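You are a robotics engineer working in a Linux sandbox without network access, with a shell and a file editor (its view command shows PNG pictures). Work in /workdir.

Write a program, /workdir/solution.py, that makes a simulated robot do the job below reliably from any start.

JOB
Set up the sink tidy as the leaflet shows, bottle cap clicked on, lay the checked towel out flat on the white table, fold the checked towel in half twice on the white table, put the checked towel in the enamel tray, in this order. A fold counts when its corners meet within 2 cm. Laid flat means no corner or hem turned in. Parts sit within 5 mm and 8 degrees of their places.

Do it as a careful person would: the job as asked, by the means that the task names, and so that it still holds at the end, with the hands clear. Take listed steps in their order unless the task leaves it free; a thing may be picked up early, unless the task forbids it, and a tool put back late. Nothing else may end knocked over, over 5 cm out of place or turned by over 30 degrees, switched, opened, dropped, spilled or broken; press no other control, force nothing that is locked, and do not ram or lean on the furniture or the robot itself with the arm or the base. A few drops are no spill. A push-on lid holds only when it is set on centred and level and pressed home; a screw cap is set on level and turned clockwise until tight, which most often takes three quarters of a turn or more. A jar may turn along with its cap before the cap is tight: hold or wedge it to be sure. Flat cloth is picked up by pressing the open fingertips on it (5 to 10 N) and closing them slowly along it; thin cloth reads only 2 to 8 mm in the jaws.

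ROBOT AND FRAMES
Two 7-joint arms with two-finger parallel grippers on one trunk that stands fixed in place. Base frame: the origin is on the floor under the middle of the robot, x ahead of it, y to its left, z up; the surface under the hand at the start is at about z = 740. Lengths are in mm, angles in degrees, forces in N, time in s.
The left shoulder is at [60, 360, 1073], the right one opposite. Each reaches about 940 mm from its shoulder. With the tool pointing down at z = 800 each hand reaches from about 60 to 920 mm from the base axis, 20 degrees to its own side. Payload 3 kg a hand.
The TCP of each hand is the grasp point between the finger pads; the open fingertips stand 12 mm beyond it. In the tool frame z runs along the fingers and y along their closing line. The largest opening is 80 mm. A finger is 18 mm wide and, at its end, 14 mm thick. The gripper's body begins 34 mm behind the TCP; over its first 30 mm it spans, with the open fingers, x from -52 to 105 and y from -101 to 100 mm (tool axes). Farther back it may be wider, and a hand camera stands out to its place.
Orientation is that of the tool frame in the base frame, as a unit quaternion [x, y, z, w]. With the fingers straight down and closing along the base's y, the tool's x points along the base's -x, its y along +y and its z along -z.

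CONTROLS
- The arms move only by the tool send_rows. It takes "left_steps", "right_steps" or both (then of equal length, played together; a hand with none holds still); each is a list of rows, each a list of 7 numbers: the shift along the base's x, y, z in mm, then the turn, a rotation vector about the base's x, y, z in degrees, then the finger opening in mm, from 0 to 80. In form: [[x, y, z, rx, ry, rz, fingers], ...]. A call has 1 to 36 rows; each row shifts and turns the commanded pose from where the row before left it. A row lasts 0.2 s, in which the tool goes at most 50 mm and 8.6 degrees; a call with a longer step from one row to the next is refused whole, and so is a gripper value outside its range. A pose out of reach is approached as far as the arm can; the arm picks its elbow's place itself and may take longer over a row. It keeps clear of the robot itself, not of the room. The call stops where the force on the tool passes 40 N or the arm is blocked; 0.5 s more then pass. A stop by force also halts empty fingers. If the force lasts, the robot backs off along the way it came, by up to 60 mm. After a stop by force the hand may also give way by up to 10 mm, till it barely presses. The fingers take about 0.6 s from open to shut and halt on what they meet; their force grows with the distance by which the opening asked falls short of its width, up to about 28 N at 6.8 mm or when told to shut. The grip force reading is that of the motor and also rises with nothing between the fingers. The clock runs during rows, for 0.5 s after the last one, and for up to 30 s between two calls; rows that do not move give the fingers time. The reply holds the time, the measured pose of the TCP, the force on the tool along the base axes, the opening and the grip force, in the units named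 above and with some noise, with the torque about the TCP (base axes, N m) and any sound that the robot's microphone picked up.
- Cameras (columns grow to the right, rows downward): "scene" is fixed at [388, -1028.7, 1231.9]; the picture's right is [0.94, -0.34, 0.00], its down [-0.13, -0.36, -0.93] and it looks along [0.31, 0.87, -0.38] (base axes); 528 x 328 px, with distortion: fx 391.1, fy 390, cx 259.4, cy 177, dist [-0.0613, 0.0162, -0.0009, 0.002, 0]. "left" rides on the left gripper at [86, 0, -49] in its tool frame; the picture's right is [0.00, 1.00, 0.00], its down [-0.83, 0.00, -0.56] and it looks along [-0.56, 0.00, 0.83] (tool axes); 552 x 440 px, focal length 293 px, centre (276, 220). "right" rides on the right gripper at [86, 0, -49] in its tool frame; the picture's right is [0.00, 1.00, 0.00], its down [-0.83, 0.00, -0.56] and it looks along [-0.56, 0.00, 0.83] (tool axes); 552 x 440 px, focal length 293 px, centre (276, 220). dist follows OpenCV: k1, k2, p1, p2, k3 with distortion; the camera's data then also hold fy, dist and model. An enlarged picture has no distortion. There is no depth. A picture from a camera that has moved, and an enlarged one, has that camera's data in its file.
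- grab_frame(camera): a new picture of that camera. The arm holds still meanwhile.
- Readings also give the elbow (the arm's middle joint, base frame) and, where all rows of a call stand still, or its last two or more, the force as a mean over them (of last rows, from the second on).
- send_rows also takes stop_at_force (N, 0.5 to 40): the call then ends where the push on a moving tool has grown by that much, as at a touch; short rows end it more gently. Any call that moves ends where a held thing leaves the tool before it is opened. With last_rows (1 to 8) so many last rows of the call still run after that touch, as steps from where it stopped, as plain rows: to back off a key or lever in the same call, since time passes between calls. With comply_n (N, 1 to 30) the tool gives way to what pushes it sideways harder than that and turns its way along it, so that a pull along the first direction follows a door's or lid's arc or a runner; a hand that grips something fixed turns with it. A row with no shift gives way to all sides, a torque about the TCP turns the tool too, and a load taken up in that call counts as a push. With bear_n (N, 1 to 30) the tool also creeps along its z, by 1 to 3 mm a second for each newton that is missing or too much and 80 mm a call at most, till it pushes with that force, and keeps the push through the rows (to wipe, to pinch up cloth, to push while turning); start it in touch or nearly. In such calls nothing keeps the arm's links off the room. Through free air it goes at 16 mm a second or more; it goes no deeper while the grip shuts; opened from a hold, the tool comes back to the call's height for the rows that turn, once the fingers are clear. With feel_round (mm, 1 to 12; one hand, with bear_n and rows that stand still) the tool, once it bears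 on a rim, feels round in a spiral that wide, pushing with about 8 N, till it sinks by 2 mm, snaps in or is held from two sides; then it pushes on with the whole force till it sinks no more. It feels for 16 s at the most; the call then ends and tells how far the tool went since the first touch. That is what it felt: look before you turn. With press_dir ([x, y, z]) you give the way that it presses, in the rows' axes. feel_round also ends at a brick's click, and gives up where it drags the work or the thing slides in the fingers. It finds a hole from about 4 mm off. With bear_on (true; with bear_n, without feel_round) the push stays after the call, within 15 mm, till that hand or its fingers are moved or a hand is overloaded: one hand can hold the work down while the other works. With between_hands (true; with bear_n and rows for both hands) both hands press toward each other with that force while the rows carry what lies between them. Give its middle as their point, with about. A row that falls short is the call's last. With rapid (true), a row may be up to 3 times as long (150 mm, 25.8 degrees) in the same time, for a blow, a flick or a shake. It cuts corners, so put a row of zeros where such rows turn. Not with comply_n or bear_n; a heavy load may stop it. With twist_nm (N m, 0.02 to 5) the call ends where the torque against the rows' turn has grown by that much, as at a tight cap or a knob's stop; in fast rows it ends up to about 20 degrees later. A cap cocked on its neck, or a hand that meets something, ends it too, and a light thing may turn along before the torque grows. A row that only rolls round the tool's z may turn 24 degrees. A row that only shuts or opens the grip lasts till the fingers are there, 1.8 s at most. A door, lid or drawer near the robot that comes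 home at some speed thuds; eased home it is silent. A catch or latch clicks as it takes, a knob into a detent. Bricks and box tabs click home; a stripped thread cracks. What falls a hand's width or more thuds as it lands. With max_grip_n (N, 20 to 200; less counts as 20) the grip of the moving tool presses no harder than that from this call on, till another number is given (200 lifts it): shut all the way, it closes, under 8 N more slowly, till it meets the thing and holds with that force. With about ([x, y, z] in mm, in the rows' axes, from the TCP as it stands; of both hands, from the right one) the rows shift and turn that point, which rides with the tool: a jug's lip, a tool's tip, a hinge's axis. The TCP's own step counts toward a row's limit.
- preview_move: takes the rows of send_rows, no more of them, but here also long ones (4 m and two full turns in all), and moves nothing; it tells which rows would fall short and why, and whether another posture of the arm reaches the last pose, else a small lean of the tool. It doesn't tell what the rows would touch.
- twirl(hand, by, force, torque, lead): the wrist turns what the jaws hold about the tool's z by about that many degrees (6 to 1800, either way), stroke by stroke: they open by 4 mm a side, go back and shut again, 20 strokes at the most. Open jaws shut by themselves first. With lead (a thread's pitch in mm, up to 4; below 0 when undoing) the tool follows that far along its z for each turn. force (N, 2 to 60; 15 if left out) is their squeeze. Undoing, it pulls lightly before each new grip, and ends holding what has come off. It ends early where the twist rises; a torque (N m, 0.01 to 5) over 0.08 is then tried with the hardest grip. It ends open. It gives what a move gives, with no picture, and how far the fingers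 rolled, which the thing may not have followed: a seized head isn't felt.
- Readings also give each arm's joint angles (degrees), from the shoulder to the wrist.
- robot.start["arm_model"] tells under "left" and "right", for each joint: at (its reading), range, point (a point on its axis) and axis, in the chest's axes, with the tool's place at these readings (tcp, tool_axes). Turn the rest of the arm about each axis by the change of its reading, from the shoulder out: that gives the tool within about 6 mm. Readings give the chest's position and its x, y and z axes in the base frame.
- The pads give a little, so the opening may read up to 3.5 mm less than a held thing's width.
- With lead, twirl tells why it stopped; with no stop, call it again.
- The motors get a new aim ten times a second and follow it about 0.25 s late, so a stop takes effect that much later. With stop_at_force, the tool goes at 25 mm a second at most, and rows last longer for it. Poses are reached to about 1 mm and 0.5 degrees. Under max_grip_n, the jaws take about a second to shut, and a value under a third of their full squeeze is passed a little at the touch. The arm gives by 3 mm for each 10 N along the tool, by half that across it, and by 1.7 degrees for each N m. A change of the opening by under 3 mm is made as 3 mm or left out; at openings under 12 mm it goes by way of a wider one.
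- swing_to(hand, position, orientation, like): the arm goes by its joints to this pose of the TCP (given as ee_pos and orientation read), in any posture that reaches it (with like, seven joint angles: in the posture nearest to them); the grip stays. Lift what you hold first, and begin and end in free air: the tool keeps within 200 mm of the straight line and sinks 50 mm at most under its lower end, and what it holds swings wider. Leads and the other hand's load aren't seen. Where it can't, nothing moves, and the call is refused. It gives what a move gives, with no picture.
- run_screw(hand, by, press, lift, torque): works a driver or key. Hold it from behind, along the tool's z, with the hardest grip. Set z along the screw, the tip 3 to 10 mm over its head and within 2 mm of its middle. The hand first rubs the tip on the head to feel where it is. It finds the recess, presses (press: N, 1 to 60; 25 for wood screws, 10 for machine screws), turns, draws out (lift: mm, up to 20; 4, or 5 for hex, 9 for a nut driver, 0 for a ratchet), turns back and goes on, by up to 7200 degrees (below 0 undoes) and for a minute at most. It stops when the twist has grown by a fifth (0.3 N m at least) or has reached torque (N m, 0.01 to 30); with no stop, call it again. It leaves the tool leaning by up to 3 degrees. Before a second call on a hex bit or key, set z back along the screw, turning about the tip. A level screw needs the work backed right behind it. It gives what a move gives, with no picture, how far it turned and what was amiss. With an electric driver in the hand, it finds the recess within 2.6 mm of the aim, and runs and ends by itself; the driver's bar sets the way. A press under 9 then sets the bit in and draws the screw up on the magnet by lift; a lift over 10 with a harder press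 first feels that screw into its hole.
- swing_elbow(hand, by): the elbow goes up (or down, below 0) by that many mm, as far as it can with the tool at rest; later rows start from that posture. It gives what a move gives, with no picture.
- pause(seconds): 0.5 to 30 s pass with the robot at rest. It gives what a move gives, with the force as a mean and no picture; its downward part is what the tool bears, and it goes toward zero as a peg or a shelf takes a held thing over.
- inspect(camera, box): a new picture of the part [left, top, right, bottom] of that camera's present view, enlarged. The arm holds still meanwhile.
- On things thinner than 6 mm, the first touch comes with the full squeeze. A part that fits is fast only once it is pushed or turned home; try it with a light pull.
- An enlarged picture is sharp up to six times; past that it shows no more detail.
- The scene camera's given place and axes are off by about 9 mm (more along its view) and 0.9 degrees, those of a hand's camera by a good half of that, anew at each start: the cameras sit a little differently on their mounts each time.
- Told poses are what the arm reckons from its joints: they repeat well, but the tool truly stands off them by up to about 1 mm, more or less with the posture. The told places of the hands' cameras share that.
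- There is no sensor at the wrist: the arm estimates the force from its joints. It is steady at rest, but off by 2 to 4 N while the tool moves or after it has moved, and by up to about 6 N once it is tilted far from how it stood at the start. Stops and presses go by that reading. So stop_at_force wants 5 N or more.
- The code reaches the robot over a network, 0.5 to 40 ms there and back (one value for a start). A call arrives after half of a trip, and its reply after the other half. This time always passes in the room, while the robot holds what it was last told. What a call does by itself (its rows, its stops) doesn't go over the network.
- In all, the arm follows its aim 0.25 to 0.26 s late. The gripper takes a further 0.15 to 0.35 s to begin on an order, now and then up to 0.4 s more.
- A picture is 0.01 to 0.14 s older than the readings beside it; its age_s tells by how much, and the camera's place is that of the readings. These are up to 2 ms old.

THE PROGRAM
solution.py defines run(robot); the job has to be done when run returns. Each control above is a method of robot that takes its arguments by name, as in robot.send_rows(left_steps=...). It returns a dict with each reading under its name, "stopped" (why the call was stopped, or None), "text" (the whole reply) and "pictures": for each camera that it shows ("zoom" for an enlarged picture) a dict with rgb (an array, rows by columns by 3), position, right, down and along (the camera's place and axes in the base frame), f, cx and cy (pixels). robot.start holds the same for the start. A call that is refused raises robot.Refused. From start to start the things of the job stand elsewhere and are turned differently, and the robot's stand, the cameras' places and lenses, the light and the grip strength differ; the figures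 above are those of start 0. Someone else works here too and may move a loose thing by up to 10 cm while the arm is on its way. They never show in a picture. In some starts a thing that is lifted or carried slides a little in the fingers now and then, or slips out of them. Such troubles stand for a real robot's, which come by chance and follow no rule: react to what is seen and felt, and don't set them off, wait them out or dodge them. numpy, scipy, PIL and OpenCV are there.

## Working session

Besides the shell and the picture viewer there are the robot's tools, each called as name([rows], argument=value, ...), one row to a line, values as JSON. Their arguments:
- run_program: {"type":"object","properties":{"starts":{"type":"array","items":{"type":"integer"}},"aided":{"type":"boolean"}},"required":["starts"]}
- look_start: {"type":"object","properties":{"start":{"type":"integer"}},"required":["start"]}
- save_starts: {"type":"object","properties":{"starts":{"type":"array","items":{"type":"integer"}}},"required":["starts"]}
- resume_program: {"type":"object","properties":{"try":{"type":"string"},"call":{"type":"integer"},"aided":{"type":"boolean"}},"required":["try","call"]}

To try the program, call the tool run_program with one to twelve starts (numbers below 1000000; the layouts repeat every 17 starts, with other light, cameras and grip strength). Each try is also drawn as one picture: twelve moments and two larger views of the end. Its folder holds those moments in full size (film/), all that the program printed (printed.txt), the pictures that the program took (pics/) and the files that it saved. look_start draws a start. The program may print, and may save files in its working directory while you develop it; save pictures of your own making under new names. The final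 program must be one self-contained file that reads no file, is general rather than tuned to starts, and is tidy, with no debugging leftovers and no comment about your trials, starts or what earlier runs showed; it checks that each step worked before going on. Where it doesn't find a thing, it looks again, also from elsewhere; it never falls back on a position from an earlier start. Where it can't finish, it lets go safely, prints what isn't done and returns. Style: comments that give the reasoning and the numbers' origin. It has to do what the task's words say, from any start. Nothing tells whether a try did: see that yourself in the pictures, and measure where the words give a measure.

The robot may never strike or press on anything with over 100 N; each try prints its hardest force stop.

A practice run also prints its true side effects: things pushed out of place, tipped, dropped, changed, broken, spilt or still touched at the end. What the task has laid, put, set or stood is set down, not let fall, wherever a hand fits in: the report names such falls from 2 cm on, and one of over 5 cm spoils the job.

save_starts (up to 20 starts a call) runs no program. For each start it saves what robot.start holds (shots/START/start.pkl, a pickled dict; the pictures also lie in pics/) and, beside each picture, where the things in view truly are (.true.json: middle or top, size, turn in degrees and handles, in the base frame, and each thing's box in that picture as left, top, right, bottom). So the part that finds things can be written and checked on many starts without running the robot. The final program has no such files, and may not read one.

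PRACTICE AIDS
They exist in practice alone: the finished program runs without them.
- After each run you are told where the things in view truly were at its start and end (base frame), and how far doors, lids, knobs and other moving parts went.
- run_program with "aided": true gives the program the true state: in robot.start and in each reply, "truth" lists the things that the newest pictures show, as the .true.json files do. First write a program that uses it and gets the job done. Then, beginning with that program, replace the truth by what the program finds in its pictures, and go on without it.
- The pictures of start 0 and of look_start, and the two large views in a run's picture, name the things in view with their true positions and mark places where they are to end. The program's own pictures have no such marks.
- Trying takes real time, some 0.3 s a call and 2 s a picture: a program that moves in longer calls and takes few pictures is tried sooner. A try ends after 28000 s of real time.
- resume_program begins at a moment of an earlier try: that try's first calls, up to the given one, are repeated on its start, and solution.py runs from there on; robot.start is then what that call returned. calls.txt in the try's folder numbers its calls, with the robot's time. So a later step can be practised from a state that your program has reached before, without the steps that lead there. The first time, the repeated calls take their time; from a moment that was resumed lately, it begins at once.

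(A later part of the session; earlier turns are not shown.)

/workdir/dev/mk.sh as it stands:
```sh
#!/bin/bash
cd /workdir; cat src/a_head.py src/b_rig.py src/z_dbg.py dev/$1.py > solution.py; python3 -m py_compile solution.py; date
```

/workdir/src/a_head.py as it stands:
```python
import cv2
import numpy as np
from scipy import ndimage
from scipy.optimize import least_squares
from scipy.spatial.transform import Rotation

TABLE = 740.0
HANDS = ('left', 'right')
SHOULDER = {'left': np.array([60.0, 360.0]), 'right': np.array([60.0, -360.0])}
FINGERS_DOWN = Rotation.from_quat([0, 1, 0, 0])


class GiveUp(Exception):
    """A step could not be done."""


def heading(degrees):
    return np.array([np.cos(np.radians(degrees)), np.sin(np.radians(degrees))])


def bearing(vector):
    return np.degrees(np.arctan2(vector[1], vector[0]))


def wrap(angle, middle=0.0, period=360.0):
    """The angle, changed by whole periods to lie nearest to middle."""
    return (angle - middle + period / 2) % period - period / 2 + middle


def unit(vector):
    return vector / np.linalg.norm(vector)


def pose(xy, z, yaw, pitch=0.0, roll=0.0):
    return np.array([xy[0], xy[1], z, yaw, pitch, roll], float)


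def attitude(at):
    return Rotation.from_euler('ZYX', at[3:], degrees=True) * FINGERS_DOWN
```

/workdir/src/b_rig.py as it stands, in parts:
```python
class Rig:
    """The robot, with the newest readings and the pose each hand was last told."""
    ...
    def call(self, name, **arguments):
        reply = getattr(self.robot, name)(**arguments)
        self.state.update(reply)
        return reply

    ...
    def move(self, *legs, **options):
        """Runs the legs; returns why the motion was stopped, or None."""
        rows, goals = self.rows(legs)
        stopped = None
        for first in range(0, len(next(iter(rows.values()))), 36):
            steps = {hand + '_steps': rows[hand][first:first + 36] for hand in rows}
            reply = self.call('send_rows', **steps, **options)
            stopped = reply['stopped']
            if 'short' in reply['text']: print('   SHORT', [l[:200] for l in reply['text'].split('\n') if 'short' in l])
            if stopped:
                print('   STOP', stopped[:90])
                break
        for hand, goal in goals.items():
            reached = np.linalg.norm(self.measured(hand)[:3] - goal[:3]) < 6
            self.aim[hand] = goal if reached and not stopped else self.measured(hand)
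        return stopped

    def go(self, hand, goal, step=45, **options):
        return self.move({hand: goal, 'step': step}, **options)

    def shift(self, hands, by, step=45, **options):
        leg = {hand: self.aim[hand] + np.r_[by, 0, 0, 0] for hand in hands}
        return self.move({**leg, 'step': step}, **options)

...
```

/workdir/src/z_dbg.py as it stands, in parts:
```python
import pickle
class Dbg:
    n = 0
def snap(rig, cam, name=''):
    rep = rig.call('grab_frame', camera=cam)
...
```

run_program(starts=[0,5,6,7,9,12,13,16], aided=true)

```text
start 0: the program ran to its end; ended at 337 s after 173 calls; force stops 25, the hardest at 40 N; side effects: none; picture: runs/015_start0/film.png
truly, at the start (base frame, mm): sink tidy middle [501.0, -283.0, 756.0], turned 154.0 degrees; dish sponge middle [700.0, -323.0, 769.0], turned -46.0 degrees; brush cup middle [405.0, -141.0, 773.0], turned -103.0 degrees; pot brush middle [437.0, -440.0, 790.0], turned 97.0 degrees; soap bottle middle [525.0, -425.0, 797.0], turned -146.0 degrees; bottle cap middle [484.0, -151.0, 753.0], turned 22.0 degrees; checked towel middle [543.0, 118.0, 753.0], its own corners [[408.0, -19.0, 741.0], [729.0, 38.0, 741.0], [683.0, 244.0, 741.0], [356.0, 197.0, 741.0]], 39% lying open; white table top [675.0, 70.0, 740.0], turned 90.0 degrees; towel tray top [580.0, 492.0, 744.0], turned -73.0 degrees; sink tidy leaflet middle [865.0, -258.0, 873.0], turned -86.0 degrees; enamel tray middle [580.0, 492.0, 754.0], turned -73.0 degrees
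truly, at the end (base frame, mm): sink tidy middle [501.0, -283.0, 756.0], turned 154.0 degrees; dish sponge middle [700.0, -323.0, 769.0], turned -46.0 degrees; brush cup middle [405.0, -141.0, 773.0], turned -103.0 degrees; pot brush middle [437.0, -440.0, 790.0], turned 97.0 degrees; soap bottle middle [525.0, -425.0, 797.0], turned -146.0 degrees; bottle cap middle [484.0, -151.0, 753.0], turned 22.0 degrees; checked towel middle [490.0, 247.0, 743.0], its own corners [[365.0, -35.0, 741.0], [668.0, 19.0, 742.0], [599.0, 516.0, 741.0], [314.0, 473.0, 741.0]], 87% lying open; white table top [675.0, 70.0, 740.0], turned 90.0 degrees; towel tray top [579.0, 705.0, 744.0], turned -73.0 degrees
.3] 15 
   STOP stopped in row 1 (left hand): the force on the tool passed its limit at 40 N (the readings
T 5 [2.9, 7.6] [9.6, 7.4] [2.7, 2.7] [2.7, 2.7] 10 
   STOP stopped in row 1 (right hand): the force on the tool passed its limit at 40 N (the reading
T 0 [7.0, 6.9] [6.2, 7.6] [2.7, 2.3] [2.7, 2.3] 9 
   STOP stopped in row 1 (left hand): the force on the tool passed its limit at 40 N (the readings
T 1 [0.8, 0.0] [1.0, 1.1] [2.7, 2.3] [2.7, 2.3] 9 row 14 (left hand): the force on t
   STOP stopped in row 1 (left hand): the force on the tool passed its limit at 40 N (the readings
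T 2 [6.6, 7.5] [6.3, 6.2] [2.7, 2.7] [2.3, 2.3] 9 
   STOP stopped in row 1 (right hand): the force on the tool passed its limit at 40 N (the reading
   STOP stopped in row 1 (left hand): the force on the tool passed its limit at 40 N (the readings
   STOP stopped in row 1 (left hand): the force on the tool passed its limit at 40 N (the readings
   STOP stopped in row 1 (left hand): the force on the tool passed its limit at 40 N (the readings
T 3 [10.0, 5.5] [5.1, 0.5] [14.4, 16.7] [0.0, 2.7] 14 row 3 (left hand): the force on th
   STOP stopped in row 1 (left hand): the force on the tool passed its limit at 40 N (the readings
T 4 [11.9, 9.7] [8.5, 10.3] [2.7, 2.7] [2.3, 2.3] 13 
   STOP stopped in row 1 (left hand): the force on the tool passed its limit at 40 N (the readings
T 5 [6.4, 6.8] [0.3, 1.5] [6.5, 8.4] [0.0, 2.7] 16 row 12 (left hand): the held thing
   STOP stopped in row 1 (left hand): the force on the tool passed its limit at 40 N (the readings
T 0 [2.2, 7.9] [-1.8, 0.9] [6.8, 6.1] [2.3, 2.3] 12 row 8 (left hand): the force on th
T 1 [0.3, 1.8] [7.4, 9.2] [2.7, 2.3] [2.3, 2.3] 15 
   STOP stopped in row 1 (left hand): the force on the tool passed its limit at 40 N (the readings
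   STOP stopped in row 1 (left hand): the force on the tool passed its limit at 40 N (the readings
   STOP stopped in row 1 (left hand): the force on the tool passed its limit at 40 N (the readings
   STOP stopped in row 1 (left hand): the force on the tool passed its limit at 40 N (the readings
   STOP stopped in row 1 (left hand): the force on the tool passed its limit at 40 N (the readings
T 2 [1.2, 0.2] [0.7, 1.4] [1.9, 0.0] [1.5, 0.0] 14 
T 3 [7.1, 8.6] [7.2, 7.6] [2.3, 2.3] [2.3, 2.3] 8 
   STOP stopped in row 1 (left hand): the force on the tool passed its limit at 40 N (the readings
  [337] towel after [[365, -35, 741], [668, 19, 742], [599, 516, 741], [314, 473, 741]] 767.0 0.87

start 5: the program ran to its end; ended at 323 s after 172 calls; force stops 13, the hardest at 40 N; side effects: none; picture: runs/015_start5/film.png
truly, at the start (base frame, mm): sink tidy middle [578.0, -408.0, 756.0], turned -125.0 degrees; dish sponge middle [714.0, -125.0, 769.0], turned -78.0 degrees; brush cup middle [398.0, -261.0, 773.0], turned -160.0 degrees; pot brush middle [499.0, -164.0, 790.0], turned -48.0 degrees; soap bottle middle [594.0, -224.0, 797.0], turned 150.0 degrees; bottle cap middle [346.0, -396.0, 753.0], turned 93.0 degrees; checked towel middle [568.0, 117.0, 753.0], its own corners [[387.0, 52.0, 741.0], [702.0, -34.0, 741.0], [747.0, 177.0, 747.0], [433.0, 268.0, 741.0]], 39% lying open; white table top [675.0, 70.0, 740.0], turned 90.0 degrees; towel tray top [567.0, 452.0, 744.0], turned -97.0 degrees; enamel tray middle [567.0, 452.0, 754.0], turned -97.0 degrees; sink tidy leaflet middle [869.0, -265.0, 873.0], turned -87.0 degrees
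truly, at the end (base frame, mm): sink tidy middle [578.0, -408.0, 756.0], turned -125.0 degrees; dish sponge middle [714.0, -125.0, 769.0], turned -78.0 degrees; brush cup middle [398.0, -261.0, 773.0], turned -160.0 degrees; pot brush middle [499.0, -164.0, 790.0], turned -48.0 degrees; soap bottle middle [594.0, -224.0, 797.0], turned 150.0 degrees; bottle cap middle [346.0, -396.0, 753.0], turned 93.0 degrees; checked towel middle [499.0, 289.0, 742.0], its own corners [[329.0, 35.0, 743.0], [658.0, 41.0, 759.0], [651.0, 541.0, 741.0], [342.0, 537.0, 741.0]], 93% lying open; white table top [675.0, 70.0, 740.0], turned 90.0 degrees
ch [[1.9, -0.5], [3.4, 4.4], [4.8, 7.0], [6.7, 7.0]] [(753.7, 1.9), (753.5, 2.6)] 
   held [1.9, 2.6]
[45] stretched: l p=[295.7, 537.0, 1120.3] F=[-1.1, -0.7, -1.8] w=1.9; r p=[295.3, 50.0, 1119.4] F=[0.0, 1.7, -0.1] w=2.2
  [66] towel pass [[341, 9, 741], [684, 49, 755], [666, 536, 742], [326, 524, 741]] 755.0 0.98
T 3 [5.8, 8.5] [4.8, 7.5] [0.0, 2.2] [0.0, 2.2] 12 
   STOP stopped in row 1 (right hand): the force on the tool passed its limit at 40 N (the reading
T 4 [9.3, 9.5] [6.9, 9.2] [2.6, 2.2] [2.6, 2.2] 14 
   STOP stopped in row 1 (right hand): the force on the tool passed its limit at 40 N (the reading
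T 5 [8.0, 7.2] [8.1, 7.5] [2.2, 2.2] [2.2, 2.6] 12 
   STOP stopped in row 1 (right hand): the force on the tool passed its limit at 40 N (the reading
T 0 [5.8, 8.3] [3.9, 8.6] [0.0, 2.6] [0.0, 2.6] 9 
   STOP stopped in row 1 (right hand): the force on the tool passed its limit at 40 N (the reading
   STOP stopped in row 1 (left hand): the held thing left the tool; the commanded pose is now the 
T 1 [-1.2, -1.0] [6.0, 6.7] [1.1, 0.0] [0.4, 0.0] 10 
   STOP stopped in row 1 (left hand): the force on the tool passed its limit at 40 N (the readings
   STOP stopped in row 1 (left hand): the force on the tool passed its limit at 40 N (the readings
   STOP stopped in row 1 (left hand): the force on the tool passed its limit at 40 N (the readings
   STOP stopped in row 1 (left hand): the force on the tool passed its limit at 40 N (the readings
T 2 [-0.5, 0.6] [0.0, 0.7] [1.9, 2.2] [1.9, 2.2] 13 
T 3 [8.7, 7.6] [5.9, 6.2] [1.9, 8.1] [1.9, 1.9] 8 
   STOP stopped in row 1 (right hand): the force on the tool passed its limit at 40 N (the reading
T 4 [9.8, 9.9] [1.2, -1.1] [8.1, 6.7] [2.2, 2.6] 12 row 8 (right hand): the held thing
   STOP stopped in row 1 (left hand): the force on the tool passed its limit at 40 N (the readings
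T 5 [3.2, 7.9] [2.7, 7.6] [2.2, 2.6] [2.2, 2.6] 13 
   STOP stopped in row 1 (right hand): the force on the tool passed its limit at 40 N (the reading
T 0 [7.3, 7.1] [5.7, 8.3] [1.5, 0.0] [1.5, 0.0] 10 
   STOP stopped in row 1 (right hand): the force on the tool passed its limit at 40 N (the reading
T 1 [0.3, 0.1] [0.1, 1.4] [35.5, 35.1] [0.0, 2.6] 9 row 5 (left hand): the force on th
   STOP stopped in row 1 (left hand): the held thing left the tool; the commanded pose is now the 
T 2 [17.2, 8.6] [10.5, 7.7] [0.0, 0.7] [0.0, 0.0] 11 
  [323] towel after [[329, 35, 743], [658, 41, 759], [651, 541, 741], [342, 537, 741]] 762.0 0.93

start 6: the program ran to its end; ended at 337 s after 161 calls; force stops 9, the hardest at 40 N; side effects: none; picture: runs/015_start6/film.png
truly, at the start (base frame, mm): sink tidy middle [513.0, -355.0, 756.0], turned 58.0 degrees; dish sponge middle [580.0, -150.0, 769.0], turned -112.0 degrees; brush cup middle [467.0, -193.0, 773.0], turned 142.0 degrees; pot brush middle [305.0, -273.0, 790.0], turned 16.0 degrees; soap bottle middle [678.0, -315.0, 797.0], turned 2.0 degrees; bottle cap middle [367.0, -187.0, 753.0], turned -106.0 degrees; checked towel middle [499.0, 157.0, 751.0], its own corners [[341.0, 42.0, 741.0], [667.0, 41.0, 741.0], [658.0, 255.0, 741.0], [327.0, 261.0, 741.0]], 43% lying open; white table top [625.0, 70.0, 740.0], turned 90.0 degrees; towel tray top [478.0, 461.0, 744.0], turned -69.0 degrees; sink tidy leaflet middle [842.0, -181.0, 873.0], turned -84.0 degrees; enamel tray middle [478.0, 461.0, 754.0], turned -69.0 degrees
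truly, at the end (base frame, mm): sink tidy middle [513.0, -355.0, 756.0], turned 58.0 degrees; dish sponge middle [580.0, -150.0, 769.0], turned -112.0 degrees; brush cup middle [467.0, -193.0, 773.0], turned 142.0 degrees; pot brush middle [305.0, -273.0, 790.0], turned 16.0 degrees; soap bottle middle [678.0, -315.0, 797.0], turned 2.0 degrees; bottle cap middle [367.0, -187.0, 753.0], turned -106.0 degrees; checked towel middle [446.0, 269.0, 744.0], its own corners [[303.0, 17.0, 741.0], [575.0, 10.0, 741.0], [606.0, 510.0, 741.0], [308.0, 525.0, 744.0]], 85% lying open; white table top [625.0, 70.0, 740.0], turned 90.0 degrees
slide 254 variant 478
  [16] towel pleated [[341, 42, 741], [667, 41, 741], [658, 255, 741], [327, 261, 741]] 779.0 0.43
   pinch [[-0.3, 1.0], [-0.5, -0.2], [1.4, 0.6], [5.3, 3.4], [7.6, 4.8], [7.6, 6.5], [7.7, 8.7]] [(755.7, 8.6), (754.2, 8.4)] stopped in row 8 (right hand): the held thing left the tool; the comma
   pinch [[1.0, -0.7], [3.1, 3.0], [6.6, 6.3], [7.3, 8.2]] [(754.8, 1.9), (753.7, 2.3)] 
   held [1.9, 2.3]
   STOP stopped in row 15 (right hand): the force on the tool changed by as much as was asked; the
[46] stretched: l p=[245.1, 500.4, 1119.7] F=[1.9, -4.1, -0.1] w=1.9; r p=[245.4, 36.7, 1120.0] F=[0.5, 5.7, -0.2] w=2.3
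  [66] towel pass [[291, 19, 741], [629, 36, 749], [624, 463, 741], [297, 533, 741]] 763.0 0.94
T 4 [11.0, 10.4] [0.0, -1.7] [5.5, 8.6] [2.3, 2.5] 18 row 8 (left hand): the held thing 
T 5 [6.9, 7.0] [6.4, 8.2] [2.1, 10.3] [2.1, 9.7] 11 
   STOP stopped in row 1 (right hand): the force on the tool passed its limit at 40 N (the reading
T 0 [7.9, 7.2] [7.2, 8.2] [2.5, 2.3] [2.5, 2.3] 11 
   STOP stopped in row 1 (left hand): the force on the tool passed its limit at 40 N (the readings
T 1 [0.0, -1.7] [7.9, 5.0] [2.5, 2.3] [2.5, 2.3] 11 
   STOP stopped in row 1 (right hand): the force on the tool passed its limit at 40 N (the reading
T 2 [7.7, 6.7] [5.5, 4.9] [2.3, 2.5] [2.1, 2.3] 8 
   STOP stopped in row 1 (right hand): the force on the tool passed its limit at 40 N (the reading
T 3 [7.4, 11.3] [11.6, 5.8] [2.5, 2.3] [2.5, 2.3] 9 
   STOP stopped in row 1 (right hand): the force on the tool passed its limit at 40 N (the reading
T 4 [9.8, 10.2] [1.3, 0.9] [4.8, 4.6] [2.1, 2.1] 12 row 9 (right hand): the held thing
T 5 [8.2, 7.0] [0.4, 2.2] [4.9, 3.4] [2.3, 2.3] 12 row 13 (left hand): the held thing
   STOP stopped in row 1 (left hand): the force on the tool passed its limit at 40 N (the readings
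T 0 [4.8, 7.1] [4.0, 5.5] [1.7, 2.1] [1.7, 2.1] 10 
   STOP stopped in row 1 (right hand): the force on the tool passed its limit at 40 N (the reading
T 1 [0.8, 0.6] [-0.2, 0.3] [18.4, 10.3] [0.0, 0.4] 11 row 9 (left hand): the held thing 
T 2 [12.9, 8.8] [8.4, 7.2] [2.5, 2.3] [2.5, 2.3] 8 
   STOP stopped in row 1 (right hand): the force on the tool passed its limit at 40 N (the reading
T 3 [6.8, 8.0] [6.1, 5.6] [2.3, 1.7] [2.3, 1.7] 17 
   STOP stopped in row 1 (right hand): the force on the tool passed its limit at 40 N (the reading
  [337] towel after [[303, 17, 741], [575, 10, 741], [606, 510, 741], [308, 525, 744]] 771.0 0.85

start 7: the program ran to its end; ended at 294 s after 169 calls; force stops 15, the hardest at 40 N; side effects: none; picture: runs/015_start7/film.png
truly, at the start (base frame, mm): sink tidy middle [502.0, -379.0, 756.0], turned -31.0 degrees; dish sponge middle [674.0, -426.0, 769.0], turned 11.0 degrees; brush cup middle [532.0, -203.0, 773.0], turned -119.0 degrees; pot brush middle [433.0, -514.0, 790.0], turned 130.0 degrees; soap bottle middle [699.0, -209.0, 797.0], turned -104.0 degrees; bottle cap middle [743.0, -335.0, 753.0], turned -171.0 degrees; checked towel middle [579.0, 33.0, 753.0], its own corners [[400.0, -35.0, 741.0], [715.0, -116.0, 741.0], [758.0, 95.0, 746.0], [443.0, 183.0, 741.0]], 39% lying open; white table top [725.0, 20.0, 740.0], turned 90.0 degrees; towel tray top [568.0, 336.0, 744.0], turned -77.0 degrees; enamel tray middle [568.0, 336.0, 754.0], turned -77.0 degrees
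truly, at the end (base frame, mm): sink tidy middle [502.0, -379.0, 756.0], turned -31.0 degrees; dish sponge middle [674.0, -426.0, 769.0], turned 11.0 degrees; brush cup middle [532.0, -203.0, 773.0], turned -119.0 degrees; pot brush middle [433.0, -514.0, 790.0], turned 130.0 degrees; soap bottle middle [703.0, -210.0, 797.0], turned -104.0 degrees; bottle cap middle [743.0, -335.0, 753.0], turned -171.0 degrees; checked towel middle [545.0, 188.0, 743.0], its own corners [[394.0, -73.0, 741.0], [695.0, -68.0, 741.0], [688.0, 442.0, 741.0], [389.0, 438.0, 741.0]], 89% lying open; white table top [725.0, 20.0, 740.0], turned 90.0 degrees; towel tray top [569.0, 639.0, 744.0], turned -77.0 degrees
 [1.0, 2.6], [3.7, 6.5], [5.6, 6.5], [7.0, 8.7]] [(753.8, 1.6), (754.0, 2.4)] 
   held [1.6, 2.4]
[45] stretched: l p=[345.2, 453.1, 1120.9] F=[0.6, -2.0, 0.4] w=1.6; r p=[344.9, -35.0, 1119.9] F=[-1.3, 1.3, -0.4] w=2.4
  [57] towel pass [[375, -68, 741], [722, -40, 741], [675, 446, 741], [378, 446, 741]] 758.0 0.97
   STOP stopped in row 1 (left hand): the force on the tool passed its limit at 40 N (the readings
   STOP stopped in row 1 (left hand): the force on the tool passed its limit at 40 N (the readings
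   STOP stopped in row 1 (left hand): the force on the tool passed its limit at 40 N (the readings
T 4 [-1.3, 3.6] [2.6, 2.4] [0.0, 0.0] [0.0, 0.0] 12 
   STOP stopped in row 1 (right hand): the force on the tool passed its limit at 40 N (the reading
T 5 [8.3, 6.6] [8.6, 5.8] [2.4, 2.4] [2.4, 2.4] 10 
   STOP stopped in row 1 (right hand): the force on the tool passed its limit at 40 N (the reading
T 0 [6.4, 8.3] [8.9, 8.1] [6.2, 2.7] [1.9, 2.7] 16 
T 1 [15.7, 5.1] [3.9, 7.9] [2.7, 3.0] [2.7, 2.7] 10 
   STOP stopped in row 1 (right hand): the force on the tool passed its limit at 40 N (the reading
T 2 [7.3, 8.2] [5.7, 8.0] [11.3, 1.9] [1.9, 1.9] 9 
   STOP stopped in row 1 (right hand): the force on the tool passed its limit at 40 N (the reading
   STOP stopped in row 1 (left hand): the force on the tool passed its limit at 40 N (the readings
   STOP stopped in row 1 (left hand): the force on the tool passed its limit at 40 N (the readings
   STOP stopped in row 1 (left hand): the force on the tool passed its limit at 40 N (the readings
   STOP stopped in row 1 (left hand): the force on the tool passed its limit at 40 N (the readings
T 3 [1.0, 1.2] [5.0, 0.1] [7.0, 0.0] [6.8, 0.0] 15 
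T 4 [10.1, 9.9] [13.0, 9.5] [2.2, 1.9] [2.2, 1.9] 9 
T 5 [6.9, 7.8] [1.1, 3.2] [7.0, 8.1] [2.4, 2.4] 22 row 12 (left hand): the held thing
T 0 [1.6, 8.9] [5.5, 7.1] [2.2, 2.2] [2.2, 2.2] 10 
   STOP stopped in row 1 (right hand): the force on the tool passed its limit at 40 N (the reading
T 1 [0.0, -0.5] [6.7, 7.0] [2.2, 2.4] [2.2, 2.4] 10 
   STOP stopped in row 1 (right hand): the force on the tool passed its limit at 40 N (the reading
T 2 [6.0, 8.4] [4.8, -0.3] [0.3, 2.2] [0.3, 1.9] 10 row 1 (left hand): the force on th
T 3 [6.7, 6.7] [6.4, 5.0] [2.2, 1.9] [2.2, 1.9] 7 
   STOP stopped in row 1 (left hand): the force on the tool passed its limit at 40 N (the readings
  [294] towel after [[394, -73, 741], [695, -68, 741], [688, 442, 741], [389, 438, 741]] 760.0 0.89

start 9: the program ran to its end; ended at 308 s after 165 calls; force stops 18, the hardest at 40 N; side effects: none; picture: runs/015_start9/film.png
truly, at the start (base frame, mm): sink tidy middle [607.0, -199.0, 756.0], turned 22.0 degrees; dish sponge middle [711.0, -361.0, 769.0], turned 92.0 degrees; brush cup middle [454.0, -204.0, 773.0], turned 21.0 degrees; pot brush middle [613.0, -357.0, 790.0], turned 174.0 degrees; soap bottle middle [570.0, -459.0, 797.0], turned 115.0 degrees; bottle cap middle [339.0, -458.0, 753.0], turned 97.0 degrees; checked towel middle [565.0, 65.0, 753.0], its own corners [[374.0, 39.0, 741.0], [664.0, -111.0, 741.0], [754.0, 87.0, 743.0], [465.0, 242.0, 741.0]], 39% lying open; white table top [675.0, 20.0, 740.0], turned 90.0 degrees; towel tray top [630.0, 354.0, 744.0], turned -98.0 degrees; sink tidy leaflet middle [891.0, -318.0, 873.0], turned -80.0 degrees; enamel tray middle [630.0, 354.0, 754.0], turned -98.0 degrees
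truly, at the end (base frame, mm): sink tidy middle [607.0, -199.0, 756.0], turned 22.0 degrees; dish sponge middle [711.0, -361.0, 769.0], turned 92.0 degrees; brush cup middle [454.0, -204.0, 773.0], turned 21.0 degrees; pot brush middle [613.0, -357.0, 790.0], turned 174.0 degrees; soap bottle middle [570.0, -459.0, 797.0], turned 115.0 degrees; bottle cap middle [339.0, -458.0, 753.0], turned 97.0 degrees; checked towel middle [492.0, 230.0, 743.0], its own corners [[354.0, -42.0, 741.0], [654.0, -10.0, 741.0], [625.0, 492.0, 741.0], [323.0, 464.0, 741.0]], 89% lying open; white table top [675.0, 20.0, 740.0], turned 90.0 degrees
 494, 741]] 754.0 0.99
T 0 [8.5, 4.5] [7.5, 0.6] [11.2, 10.9] [0.0, 2.2] 15 row 7 (left hand): the force on th
   STOP stopped in row 1 (left hand): the force on the tool passed its limit at 40 N (the readings
T 1 [-0.6, 1.2] [6.4, 8.4] [2.8, 0.0] [2.8, 0.0] 10 
   STOP stopped in row 1 (left hand): the force on the tool passed its limit at 40 N (the readings
T 2 [7.9, 6.7] [8.8, 6.4] [2.5, 2.5] [2.5, 2.5] 7 
   STOP stopped in row 1 (left hand): the force on the tool passed its limit at 40 N (the readings
   STOP stopped in row 1 (left hand): the force on the tool passed its limit at 40 N (the readings
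   STOP stopped in row 1 (left hand): the force on the tool passed its limit at 40 N (the readings
   STOP stopped in row 1 (left hand): the force on the tool passed its limit at 40 N (the readings
T 3 [8.6, 0.8] [1.0, 0.4] [2.5, 0.0] [2.5, 0.0] 10 
T 4 [10.5, 10.1] [9.6, 9.4] [2.2, 3.1] [2.2, 2.0] 13 
   STOP stopped in row 1 (left hand): the force on the tool passed its limit at 40 N (the readings
   STOP stopped in row 1 (left hand): the force on the tool passed its limit at 40 N (the readings
T 5 [3.7, 7.8] [6.9, 7.0] [2.5, 6.7] [2.5, 2.5] 15 
   STOP stopped in row 1 (right hand): the force on the tool passed its limit at 40 N (the reading
T 0 [7.3, 6.6] [6.7, 4.3] [2.2, 2.2] [2.2, 2.2] 9 
   STOP stopped in row 1 (left hand): the force on the tool passed its limit at 40 N (the readings
T 1 [0.8, -0.3] [9.9, 8.0] [2.5, 2.8] [2.5, 2.8] 12 
   STOP stopped in row 1 (left hand): the force on the tool passed its limit at 40 N (the readings
T 2 [4.2, 7.7] [5.8, 6.8] [2.5, 1.7] [2.5, 1.7] 6 
   STOP stopped in row 1 (left hand): the force on the tool passed its limit at 40 N (the readings
T 3 [8.0, 7.9] [8.0, 8.6] [2.5, 2.2] [2.5, 2.2] 8 
   STOP stopped in row 1 (right hand): the force on the tool passed its limit at 40 N (the reading
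   STOP stopped in row 1 (left hand): the force on the tool passed its limit at 40 N (the readings
   STOP stopped in row 1 (left hand): the force on the tool passed its limit at 40 N (the readings
   STOP stopped in row 1 (left hand): the force on the tool passed its limit at 40 N (the readings
T 4 [3.6, 3.8] [2.9, 6.4] [2.2, 2.5] [2.2, 2.5] 13 
   STOP stopped in row 1 (right hand): the force on the tool passed its limit at 40 N (the reading
T 5 [8.2, 7.1] [2.0, 1.7] [4.2, 2.8] [2.2, 2.2] 11 row 13 (left hand): the held thing
  [308] towel after [[354, -42, 741], [654, -10, 741], [625, 492, 741], [323, 464, 741]] 763.0 0.89

start 12: the program ran to its end; ended at 320 s after 172 calls; force stops 16, the hardest at 40 N; side effects: none; picture: runs/015_start12/film.png
truly, at the start (base frame, mm): sink tidy middle [569.0, -488.0, 756.0], turned 111.0 degrees; dish sponge middle [574.0, -193.0, 769.0], turned 39.0 degrees; brush cup middle [502.0, -340.0, 773.0], turned 87.0 degrees; pot brush middle [410.0, -201.0, 790.0], turned -48.0 degrees; soap bottle middle [622.0, -300.0, 797.0], turned -16.0 degrees; bottle cap middle [409.0, -362.0, 753.0], turned 29.0 degrees; checked towel middle [635.0, 89.0, 753.0], its own corners [[447.0, 47.0, 741.0], [748.0, -78.0, 741.0], [820.0, 126.0, 743.0], [520.0, 257.0, 741.0]], 40% lying open; white table top [725.0, 20.0, 740.0], turned 90.0 degrees; towel tray top [602.0, 428.0, 744.0], turned -72.0 degrees; enamel tray middle [602.0, 428.0, 754.0], turned -72.0 degrees
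truly, at the end (base frame, mm): sink tidy middle [569.0, -488.0, 756.0], turned 111.0 degrees; dish sponge middle [574.0, -193.0, 769.0], turned 39.0 degrees; brush cup middle [502.0, -340.0, 773.0], turned 87.0 degrees; pot brush middle [410.0, -201.0, 790.0], turned -48.0 degrees; soap bottle middle [622.0, -300.0, 797.0], turned -16.0 degrees; bottle cap middle [409.0, -362.0, 753.0], turned 29.0 degrees; checked towel middle [545.0, 195.0, 743.0], its own corners [[417.0, -85.0, 741.0], [723.0, -38.0, 741.0], [669.0, 465.0, 741.0], [367.0, 422.0, 741.0]], 90% lying open; white table top [725.0, 20.0, 740.0], turned 90.0 degrees; towel tray top [602.0, 659.0, 744.0], turned -72.0 degrees
2.5, -1.7] w=2.5
  [67] towel pass [[399, -72, 741], [730, -21, 741], [721, 458, 742], [375, 443, 741]] 764.0 0.95
   STOP stopped in row 1 (left hand): the force on the tool passed its limit at 40 N (the readings
   STOP stopped in row 1 (left hand): the force on the tool passed its limit at 40 N (the readings
   STOP stopped in row 1 (left hand): the force on the tool passed its limit at 40 N (the readings
   STOP stopped in row 1 (left hand): the force on the tool passed its limit at 40 N (the readings
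T 2 [5.6, -1.6] [1.0, -1.0] [0.0, 1.6] [0.0, 1.6] 15 
   STOP stopped in row 1 (left hand): the force on the tool passed its limit at 40 N (the readings
T 3 [5.9, 7.7] [5.7, 8.1] [1.6, 2.4] [1.6, 2.4] 13 
   STOP stopped in row 1 (right hand): the force on the tool passed its limit at 40 N (the reading
T 4 [10.4, 9.0] [0.8, -0.2] [23.1, 23.1] [0.0, 2.4] 11 row 4 (left hand): the held thing 
T 5 [6.9, 7.5] [5.4, 5.4] [2.4, 2.4] [2.4, 2.4] 12 
   STOP stopped in row 1 (right hand): the force on the tool passed its limit at 40 N (the reading
T 0 [6.7, 6.6] [5.0, 8.1] [2.0, 2.2] [2.0, 2.2] 10 
   STOP stopped in row 1 (right hand): the force on the tool passed its limit at 40 N (the reading
T 1 [1.1, 1.2] [1.5, 10.5] [2.5, 2.5] [2.5, 2.4] 7 
   STOP stopped in row 1 (right hand): the force on the tool passed its limit at 40 N (the reading
T 2 [7.8, 7.4] [5.1, 6.9] [2.1, 2.0] [1.9, 1.9] 8 
   STOP stopped in row 1 (right hand): the force on the tool passed its limit at 40 N (the reading
T 3 [7.2, 7.5] [6.4, 6.8] [2.4, 2.0] [2.4, 2.0] 12 
   STOP stopped in row 1 (right hand): the force on the tool passed its limit at 40 N (the reading
T 4 [24.7, 10.1] [24.2, 8.1] [2.5, 2.5] [2.4, 2.4] 14 
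   STOP stopped in row 1 (right hand): the force on the tool passed its limit at 40 N (the reading
T 5 [8.3, 8.3] [5.8, 1.6] [8.2, 4.5] [2.8, 2.1] 16 row 13 (right hand): the held thin
   STOP stopped in row 1 (left hand): the force on the tool passed its limit at 40 N (the readings
   STOP stopped in row 1 (left hand): the force on the tool passed its limit at 40 N (the readings
T 0 [0.9, 9.8] [1.9, 7.1] [2.1, 2.2] [2.1, 2.2] 13 
   STOP stopped in row 1 (right hand): the force on the tool passed its limit at 40 N (the reading
T 1 [-0.3, -0.9] [7.4, 7.9] [2.3, 1.9] [2.3, 1.9] 10 
   STOP stopped in row 1 (left hand): the force on the tool passed its limit at 40 N (the readings
  [320] towel after [[417, -85, 741], [723, -38, 741], [669, 465, 741], [367, 422, 741]] 762.0 0.9

start 13: the program ran to its end; ended at 314 s after 165 calls; force stops 12, the hardest at 48 N; side effects: none; picture: runs/015_start13/film.png
truly, at the start (base frame, mm): sink tidy middle [422.0, -391.0, 756.0], turned -86.0 degrees; dish sponge middle [534.0, -273.0, 769.0], turned -12.0 degrees; brush cup middle [565.0, -406.0, 773.0], turned 86.0 degrees; pot brush middle [330.0, -244.0, 790.0], turned -163.0 degrees; soap bottle middle [418.0, -130.0, 797.0], turned 108.0 degrees; bottle cap middle [294.0, -412.0, 753.0], turned -124.0 degrees; checked towel middle [533.0, 79.0, 753.0], its own corners [[353.0, 10.0, 741.0], [668.0, -71.0, 741.0], [711.0, 141.0, 742.0], [395.0, 227.0, 741.0]], 39% lying open; white table top [625.0, 70.0, 740.0], turned 90.0 degrees; towel tray top [564.0, 404.0, 744.0], turned -69.0 degrees; enamel tray middle [564.0, 404.0, 754.0], turned -69.0 degrees; sink tidy leaflet middle [820.0, -266.0, 873.0], turned -98.0 degrees
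truly, at the end (base frame, mm): sink tidy middle [422.0, -391.0, 756.0], turned -86.0 degrees; dish sponge middle [534.0, -273.0, 769.0], turned -12.0 degrees; brush cup middle [565.0, -406.0, 773.0], turned 86.0 degrees; pot brush middle [330.0, -244.0, 790.0], turned -163.0 degrees; soap bottle middle [418.0, -130.0, 797.0], turned 108.0 degrees; bottle cap middle [294.0, -412.0, 753.0], turned -124.0 degrees; checked towel middle [453.0, 261.0, 743.0], its own corners [[315.0, -9.0, 741.0], [612.0, 15.0, 741.0], [585.0, 519.0, 741.0], [288.0, 501.0, 741.0]], 89% lying open; white table top [625.0, 70.0, 740.0], turned 90.0 degrees; towel tray top [564.0, 726.0, 744.0], turned -69.0 degrees; sink tidy leaflet middle [820.0, -266.0, 873.0], turned -98.0 degrees
 227, 741]] 780.0 0.39
   pinch [[0.9, 2.8], [0.7, 2.5], [1.2, 5.6], [2.3, 7.5], [4.1, 7.3], [6.5, 6.9], [8.5, 6.9]] [(753.5, 5.2), (754.5, 3.9)] stopped in row 9 (right hand): the held thing left the tool; the comma
   pinch [[1.7, 2.3], [4.2, 5.9], [6.2, 5.8], [7.8, 7.7]] [(753.1, 2.1), (754.2, 2.3)] 
   held [2.1, 2.3]
[46] stretched: l p=[246.0, 522.0, 1119.0] F=[-1.4, -1.4, -0.9] w=2.1; r p=[245.7, 35.7, 1121.0] F=[1.4, 0.5, 0.7] w=2.3
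  [63] towel pass [[293, -2, 741], [635, 42, 741], [595, 532, 741], [278, 514, 741]] 762.0 0.96
   STOP stopped in row 1 (left hand): the force on the tool passed its limit at 40 N (the readings
   STOP stopped in row 1 (left hand): the force on the tool passed its limit at 40 N (the readings
T 0 [23.5, 7.0] [3.0, 2.0] [35.1, 34.3] [0.0, 0.0] 13 row 1 (left hand): the force on th
T 1 [0.2, -0.1] [6.5, 5.7] [1.8, 2.3] [1.8, 2.3] 8 
   STOP stopped in row 1 (right hand): the force on the tool passed its limit at 40 N (the reading
T 2 [6.7, 7.1] [6.0, 6.7] [2.6, 2.6] [2.3, 2.6] 8 
   STOP stopped in row 1 (right hand): the force on the tool passed its limit at 40 N (the reading
T 3 [14.2, 7.4] [11.2, 7.7] [2.3, 1.6] [2.3, 1.6] 8 
   STOP stopped in row 1 (left hand): the force on the tool passed its limit at 48 N (the readings
T 4 [11.6, 10.9] [10.7, 9.7] [2.6, 2.3] [2.6, 2.3] 14 
   STOP stopped in row 1 (right hand): the force on the tool passed its limit at 40 N (the reading
T 5 [6.2, 8.3] [0.2, -0.6] [4.2, 4.7] [2.3, 2.3] 11 row 13 (right hand): the held thin
T 0 [9.0, 8.6] [0.4, 0.7] [19.0, 19.2] [0.0, 2.6] 13 row 5 (left hand): the held thing 
T 1 [-0.2, -0.7] [7.5, 6.7] [3.4, 3.1] [1.8, 2.6] 11 
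   STOP stopped in row 1 (right hand): the force on the tool passed its limit at 40 N (the reading
T 2 [9.0, 7.3] [4.3, 5.4] [2.3, 2.1] [2.3, 2.1] 7 
   STOP stopped in row 1 (right hand): the force on the tool passed its limit at 40 N (the reading
T 3 [6.8, 6.7] [6.5, 5.7] [2.3, 0.0] [2.1, 0.0] 8 
   STOP stopped in row 1 (left hand): the force on the tool passed its limit at 40 N (the readings
   STOP stopped in row 1 (left hand): the force on the tool passed its limit at 40 N (the readings
T 4 [1.5, 11.2] [0.2, 1.3] [22.6, 22.9] [1.8, 0.0] 15 row 4 (right hand): the held thing
T 5 [7.9, 8.7] [7.5, 7.6] [2.1, 2.1] [2.1, 2.1] 10 
   STOP stopped in row 1 (left hand): the force on the tool passed its limit at 40 N (the readings
  [314] towel after [[315, -9, 741], [612, 15, 741], [585, 519, 741], [288, 501, 741]] 759.0 0.89

start 16: the program ran to its end; ended at 296 s after 157 calls; force stops 11, the hardest at 40 N; side effects: none; picture: runs/015_start16/film.png
truly, at the start (base frame, mm): sink tidy middle [671.0, -328.0, 756.0], turned -47.0 degrees; dish sponge middle [568.0, -133.0, 769.0], turned 110.0 degrees; brush cup middle [370.0, -210.0, 773.0], turned -44.0 degrees; pot brush middle [488.0, -375.0, 790.0], turned 40.0 degrees; soap bottle middle [521.0, -234.0, 797.0], turned 51.0 degrees; bottle cap middle [484.0, -457.0, 753.0], turned 135.0 degrees; checked towel middle [516.0, 81.0, 750.0], its own corners [[394.0, -72.0, 741.0], [709.0, 12.0, 741.0], [646.0, 216.0, 741.0], [323.0, 137.0, 741.0]], 44% lying open; white table top [675.0, 70.0, 740.0], turned 90.0 degrees; towel tray top [510.0, 395.0, 744.0], turned -101.0 degrees; enamel tray middle [510.0, 395.0, 754.0], turned -101.0 degrees; sink tidy leaflet middle [910.0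, -220.0, 873.0], turned -90.0 degrees
truly, at the end (base frame, mm): sink tidy middle [671.0, -328.0, 756.0], turned -47.0 degrees; dish sponge middle [568.0, -133.0, 769.0], turned 110.0 degrees; brush cup middle [370.0, -210.0, 773.0], turned -44.0 degrees; pot brush middle [488.0, -375.0, 790.0], turned 40.0 degrees; soap bottle middle [521.0, -234.0, 797.0], turned 51.0 degrees; bottle cap middle [484.0, -457.0, 753.0], turned 135.0 degrees; checked towel middle [520.0, 288.0, 744.0], its own corners [[382.0, 31.0, 757.0], [661.0, 38.0, 742.0], [652.0, 521.0, 746.0], [378.0, 535.0, 741.0]], 81% lying open; white table top [675.0, 70.0, 740.0], turned 90.0 degrees; towel tray top [510.0, 710.0, 744.0], turned -101.0 degrees
510
  [16] towel pleated [[394, -72, 741], [709, 12, 741], [646, 216, 741], [323, 137, 741]] 778.0 0.44
   pinch [[2.1, -1.4], [1.8, -0.8], [4.1, -0.4], [6.2, 1.3], [8.2, 4.9], [8.1, 7.0]] [(756.0, 2.2), (753.6, 2.4)] 
   held [2.2, 2.4]
   STOP stopped in row 9 (left hand): the force on the tool changed by as much as was asked; the c
[41] stretched: l p=[295.6, 490.6, 1119.3] F=[-0.1, -4.7, -0.9] w=2.2; r p=[293.0, 79.7, 1121.0] F=[-1.8, 5.2, -0.2] w=2.4
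  [63] towel pass [[349, 39, 741], [683, 77, 741], [642, 521, 756], [348, 552, 741]] 770.0 0.89
T 0 [10.2, 7.1] [7.6, 6.5] [0.0, 2.2] [0.0, 2.2] 10 
   STOP stopped in row 1 (right hand): the force on the tool passed its limit at 40 N (the reading
T 1 [0.8, 0.4] [9.0, 8.2] [0.0, 2.4] [0.0, 2.4] 12 
   STOP stopped in row 1 (left hand): the force on the tool passed its limit at 40 N (the readings
T 2 [7.7, 6.9] [5.9, 6.7] [2.9, 2.6] [1.9, 2.4] 8 
   STOP stopped in row 1 (right hand): the force on the tool passed its limit at 40 N (the reading
T 3 [7.7, 9.2] [8.0, 9.7] [3.6, 2.4] [3.6, 2.4] 8 
   STOP stopped in row 1 (left hand): the force on the tool passed its limit at 40 N (the readings
   STOP stopped in row 1 (right hand): the held thing left the tool; the commanded pose is now the
T 4 [7.0, 9.8] [7.1, 7.6] [3.6, 0.0] [3.6, 0.0] 15 
T 5 [8.6, 6.6] [36.2, 4.9] [2.9, 2.9] [2.9, 2.6] 15 
   STOP stopped in row 1 (left hand): the force on the tool passed its limit at 40 N (the readings
T 0 [6.8, 6.7] [5.8, 8.1] [2.6, 7.7] [2.4, 7.4] 10 
   STOP stopped in row 1 (left hand): the force on the tool passed its limit at 40 N (the readings
T 1 [3.3, -2.2] [5.9, 6.7] [4.8, 1.9] [2.2, 1.9] 12 
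   STOP stopped in row 1 (right hand): the force on the tool passed its limit at 40 N (the reading
T 2 [7.3, 8.0] [7.1, 7.7] [1.9, 2.4] [1.9, 2.2] 8 
   STOP stopped in row 1 (right hand): the force on the tool passed its limit at 40 N (the reading
T 3 [8.7, 6.6] [7.4, 6.4] [2.6, 1.9] [2.6, 1.9] 8 
   STOP stopped in row 1 (left hand): the force on the tool passed its limit at 40 N (the readings
T 4 [11.1, 9.1] [9.2, 7.2] [3.6, 2.9] [3.4, 2.6] 18 
   STOP stopped in row 1 (left hand): the force on the tool passed its limit at 40 N (the readings
T 5 [8.2, 8.4] [0.4, 1.0] [4.3, 3.1] [2.2, 2.2] 12 row 13 (left hand): the held thing
   STOP stopped in row 1 (left hand): the force on the tool passed its limit at 40 N (the readings
  [296] towel after [[382, 31, 757], [661, 38, 742], [652, 521, 746], [378, 535, 741]] 768.0 0.81
```

```bash
cd /workdir; ls runs/015_start13 | head -20; grep -v send_rows$ runs/015_start13/calls.txt | cut -c1-420 | head -14; for s in 0 5 6 7 9 12 13 16; do awk '/^T /{printf "%s%s ", ($0 ~ /force on/ ? "F":""), n; n=0; next} /STOP.*40 N|STOP.*48 N/{n++} /towel pass/{n=0} END{print ""}' runs/015_start$s/printed.txt; done
```

```text
001_survey.pkl
002_survey.pkl
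003_pleated.pkl
004_corner.pkl
005_corner.pkl
006_pass.pkl
007_after.pkl
calls.txt
film
film.png
pics
printed.txt
solution.py
2 1.4 s grab_frame
3 1.4 s grab_frame
10 16.6 s grab_frame
12 20.3 s grab_frame
13 20.3 s grab_frame
35 63.0 s grab_frame
165 313.8 s grab_frame
5 1 1 F1 1 F4 1 1 F1 0 5 0 
0 1 1 1 1 4 0 1 1 1 F1 0 
0 0 1 1 1 1 1 0 1 1 0 1 
3 1 1 0 1 5 0 0 0 1 F1 0 
F0 1 1 4 0 2 1 1 1 1 4 1 
4 1 1 0 1 1 1 1 1 1 2 1 
F2 0 1 1 1 1 0 0 1 1 2 0 
0 1 1 1 1 0 1 1 1 1 1 1 
```

```bash
cd /workdir; cat > dev/f4.py <<'E'
def run(robot):
    rig = Rig(robot); h = 'left'
    def st(tag):
        s = rig.state; print(tag, s['time_s'], s[h + '_ee_pos'], s[h + '_wrist_force'], [round(a) for a in s[h + '_joint angles']], (s['stopped'] or '')[25:260])
    for p in ((316, 503), (316, 560)):
        rig.grip[h] = 40
        rig.go(h, pose(p, 790, -90)); rig.go(h, pose(p, 770, -90), 10); st('at')
        rig.go(h, pose(p, 756.5, -90), 7); st('near')
        for k in range(4):
            rig.shift([h], (0, 0, -1.5)); st('step')
        rig.call('pause', seconds=1); st('pause')
        rig.go(h, pose(p, 790, -90))
E
dev/mk.sh f4; sed -i "s/^                print('   STOP', stopped\[:90\])/                log('   STOP', stopped[:90])/; s/print('   SHORT'/log('   SHORT'/" src/b_rig.py; python3 - <<'E'
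s=open('/workdir/src/z_dbg.py').read()
s=s.replace('print(','log(').replace('import pickle\n',"import pickle\ndef log(*a):\n    with open('log.txt', 'a') as f: print(*a, file=f)\n")
open('/workdir/src/z_dbg.py','w').write(s)
E
dev/mk.sh f4
```

```text
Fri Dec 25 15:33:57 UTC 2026
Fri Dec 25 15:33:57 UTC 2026
```

resume_program(try="runs/015_start13", call=35, aided=true)

```text
start 13: the program ran to its end; ended at 83 s after 18 calls; force stops 0; side effects: none; picture: runs/016_start13/film.png
truly, at the start (base frame, mm): sink tidy middle [422.0, -391.0, 756.0], turned -86.0 degrees; dish sponge middle [534.0, -273.0, 769.0], turned -12.0 degrees; brush cup middle [565.0, -406.0, 773.0], turned 86.0 degrees; pot brush middle [330.0, -244.0, 790.0], turned -163.0 degrees; soap bottle middle [418.0, -130.0, 797.0], turned 108.0 degrees; bottle cap middle [294.0, -412.0, 753.0], turned -124.0 degrees; checked towel middle [533.0, 79.0, 753.0], its own corners [[353.0, 10.0, 741.0], [668.0, -71.0, 741.0], [711.0, 141.0, 742.0], [395.0, 227.0, 741.0]], 39% lying open; white table top [625.0, 70.0, 740.0], turned 90.0 degrees; towel tray top [564.0, 404.0, 744.0], turned -69.0 degrees; enamel tray middle [564.0, 404.0, 754.0], turned -69.0 degrees; sink tidy leaflet middle [820.0, -266.0, 873.0], turned -98.0 degrees
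truly, at the end (base frame, mm): sink tidy middle [422.0, -391.0, 756.0], turned -86.0 degrees; dish sponge middle [534.0, -273.0, 769.0], turned -12.0 degrees; brush cup middle [565.0, -406.0, 773.0], turned 86.0 degrees; pot brush middle [330.0, -244.0, 790.0], turned -163.0 degrees; soap bottle middle [418.0, -130.0, 797.0], turned 108.0 degrees; bottle cap middle [294.0, -412.0, 753.0], turned -124.0 degrees; checked towel middle [454.0, 271.0, 741.0], its own corners [[293.0, -2.0, 741.0], [635.0, 42.0, 741.0], [595.0, 532.0, 741.0], [278.0, 514.0, 741.0]], 96% lying open; white table top [625.0, 70.0, 740.0], turned 90.0 degrees; towel tray top [564.0, 726.0, 744.0], turned -69.0 degrees; enamel tray middle [564.0, 726.0, 754.0], turned -69.0 degrees; sink tidy leaflet middle [820.0, -266.0, 873.0], turned -98.0 degrees
at 69.0 [316.4, 502.0, 769.9] [-1.1, -0.4, 1.3] [-120, -38, 116, 162, 92, 34, -180] 
near 69.9 [316.4, 501.8, 757.1] [-1.1, -0.4, 0.7] [-123, -41, 120, 161, 95, 35, -182] 
step 70.6 [316.3, 502.4, 755.5] [-1.0, -0.3, 0.5] [-123, -41, 120, 160, 96, 35, -183] 
step 71.3 [316.3, 502.4, 754.2] [-0.6, -0.6, 1.6] [-124, -42, 121, 160, 96, 35, -183] 
step 72.1 [316.2, 502.4, 753.9] [-1.3, -1.0, 6.8] [-124, -42, 121, 160, 96, 35, -183] 
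step 72.8 [316.2, 502.4, 753.8] [-1.3, -0.2, 12.1] [-124, -42, 121, 160, 97, 35, -183] 
pause 74.3 [316.3, 502.4, 753.6] [-2.9, -2.8, 23.3] [-124, -42, 121, 160, 97, 35, -183] 
at 76.9 [316.5, 559.1, 769.7] [0.6, -0.2, 0.9] [-133, -41, 117, 158, 88, 36, -187] 
near 77.8 [316.3, 559.4, 756.4] [0.7, 0.3, 0.5] [-135, -44, 120, 156, 92, 37, -189] 
step 78.5 [316.2, 559.8, 755.4] [1.0, 1.0, 0.3] [-136, -44, 120, 156, 92, 37, -189] 
step 79.3 [316.2, 559.3, 753.8] [0.8, 0.5, 1.1] [-136, -44, 121, 156, 92, 37, -189] 
step 80.0 [316.3, 559.4, 752.5] [0.2, -0.1, 1.8] [-136, -44, 121, 156, 93, 37, -189] 
step 80.7 [316.4, 559.4, 752.4] [-0.1, -0.8, 8.5] [-136, -44, 121, 156, 93, 37, -190] 
pause 82.2 [316.3, 559.4, 752.3] [-0.1, -0.8, 6.6] [-136, -44, 121, 156, 93, 37, -190]
```

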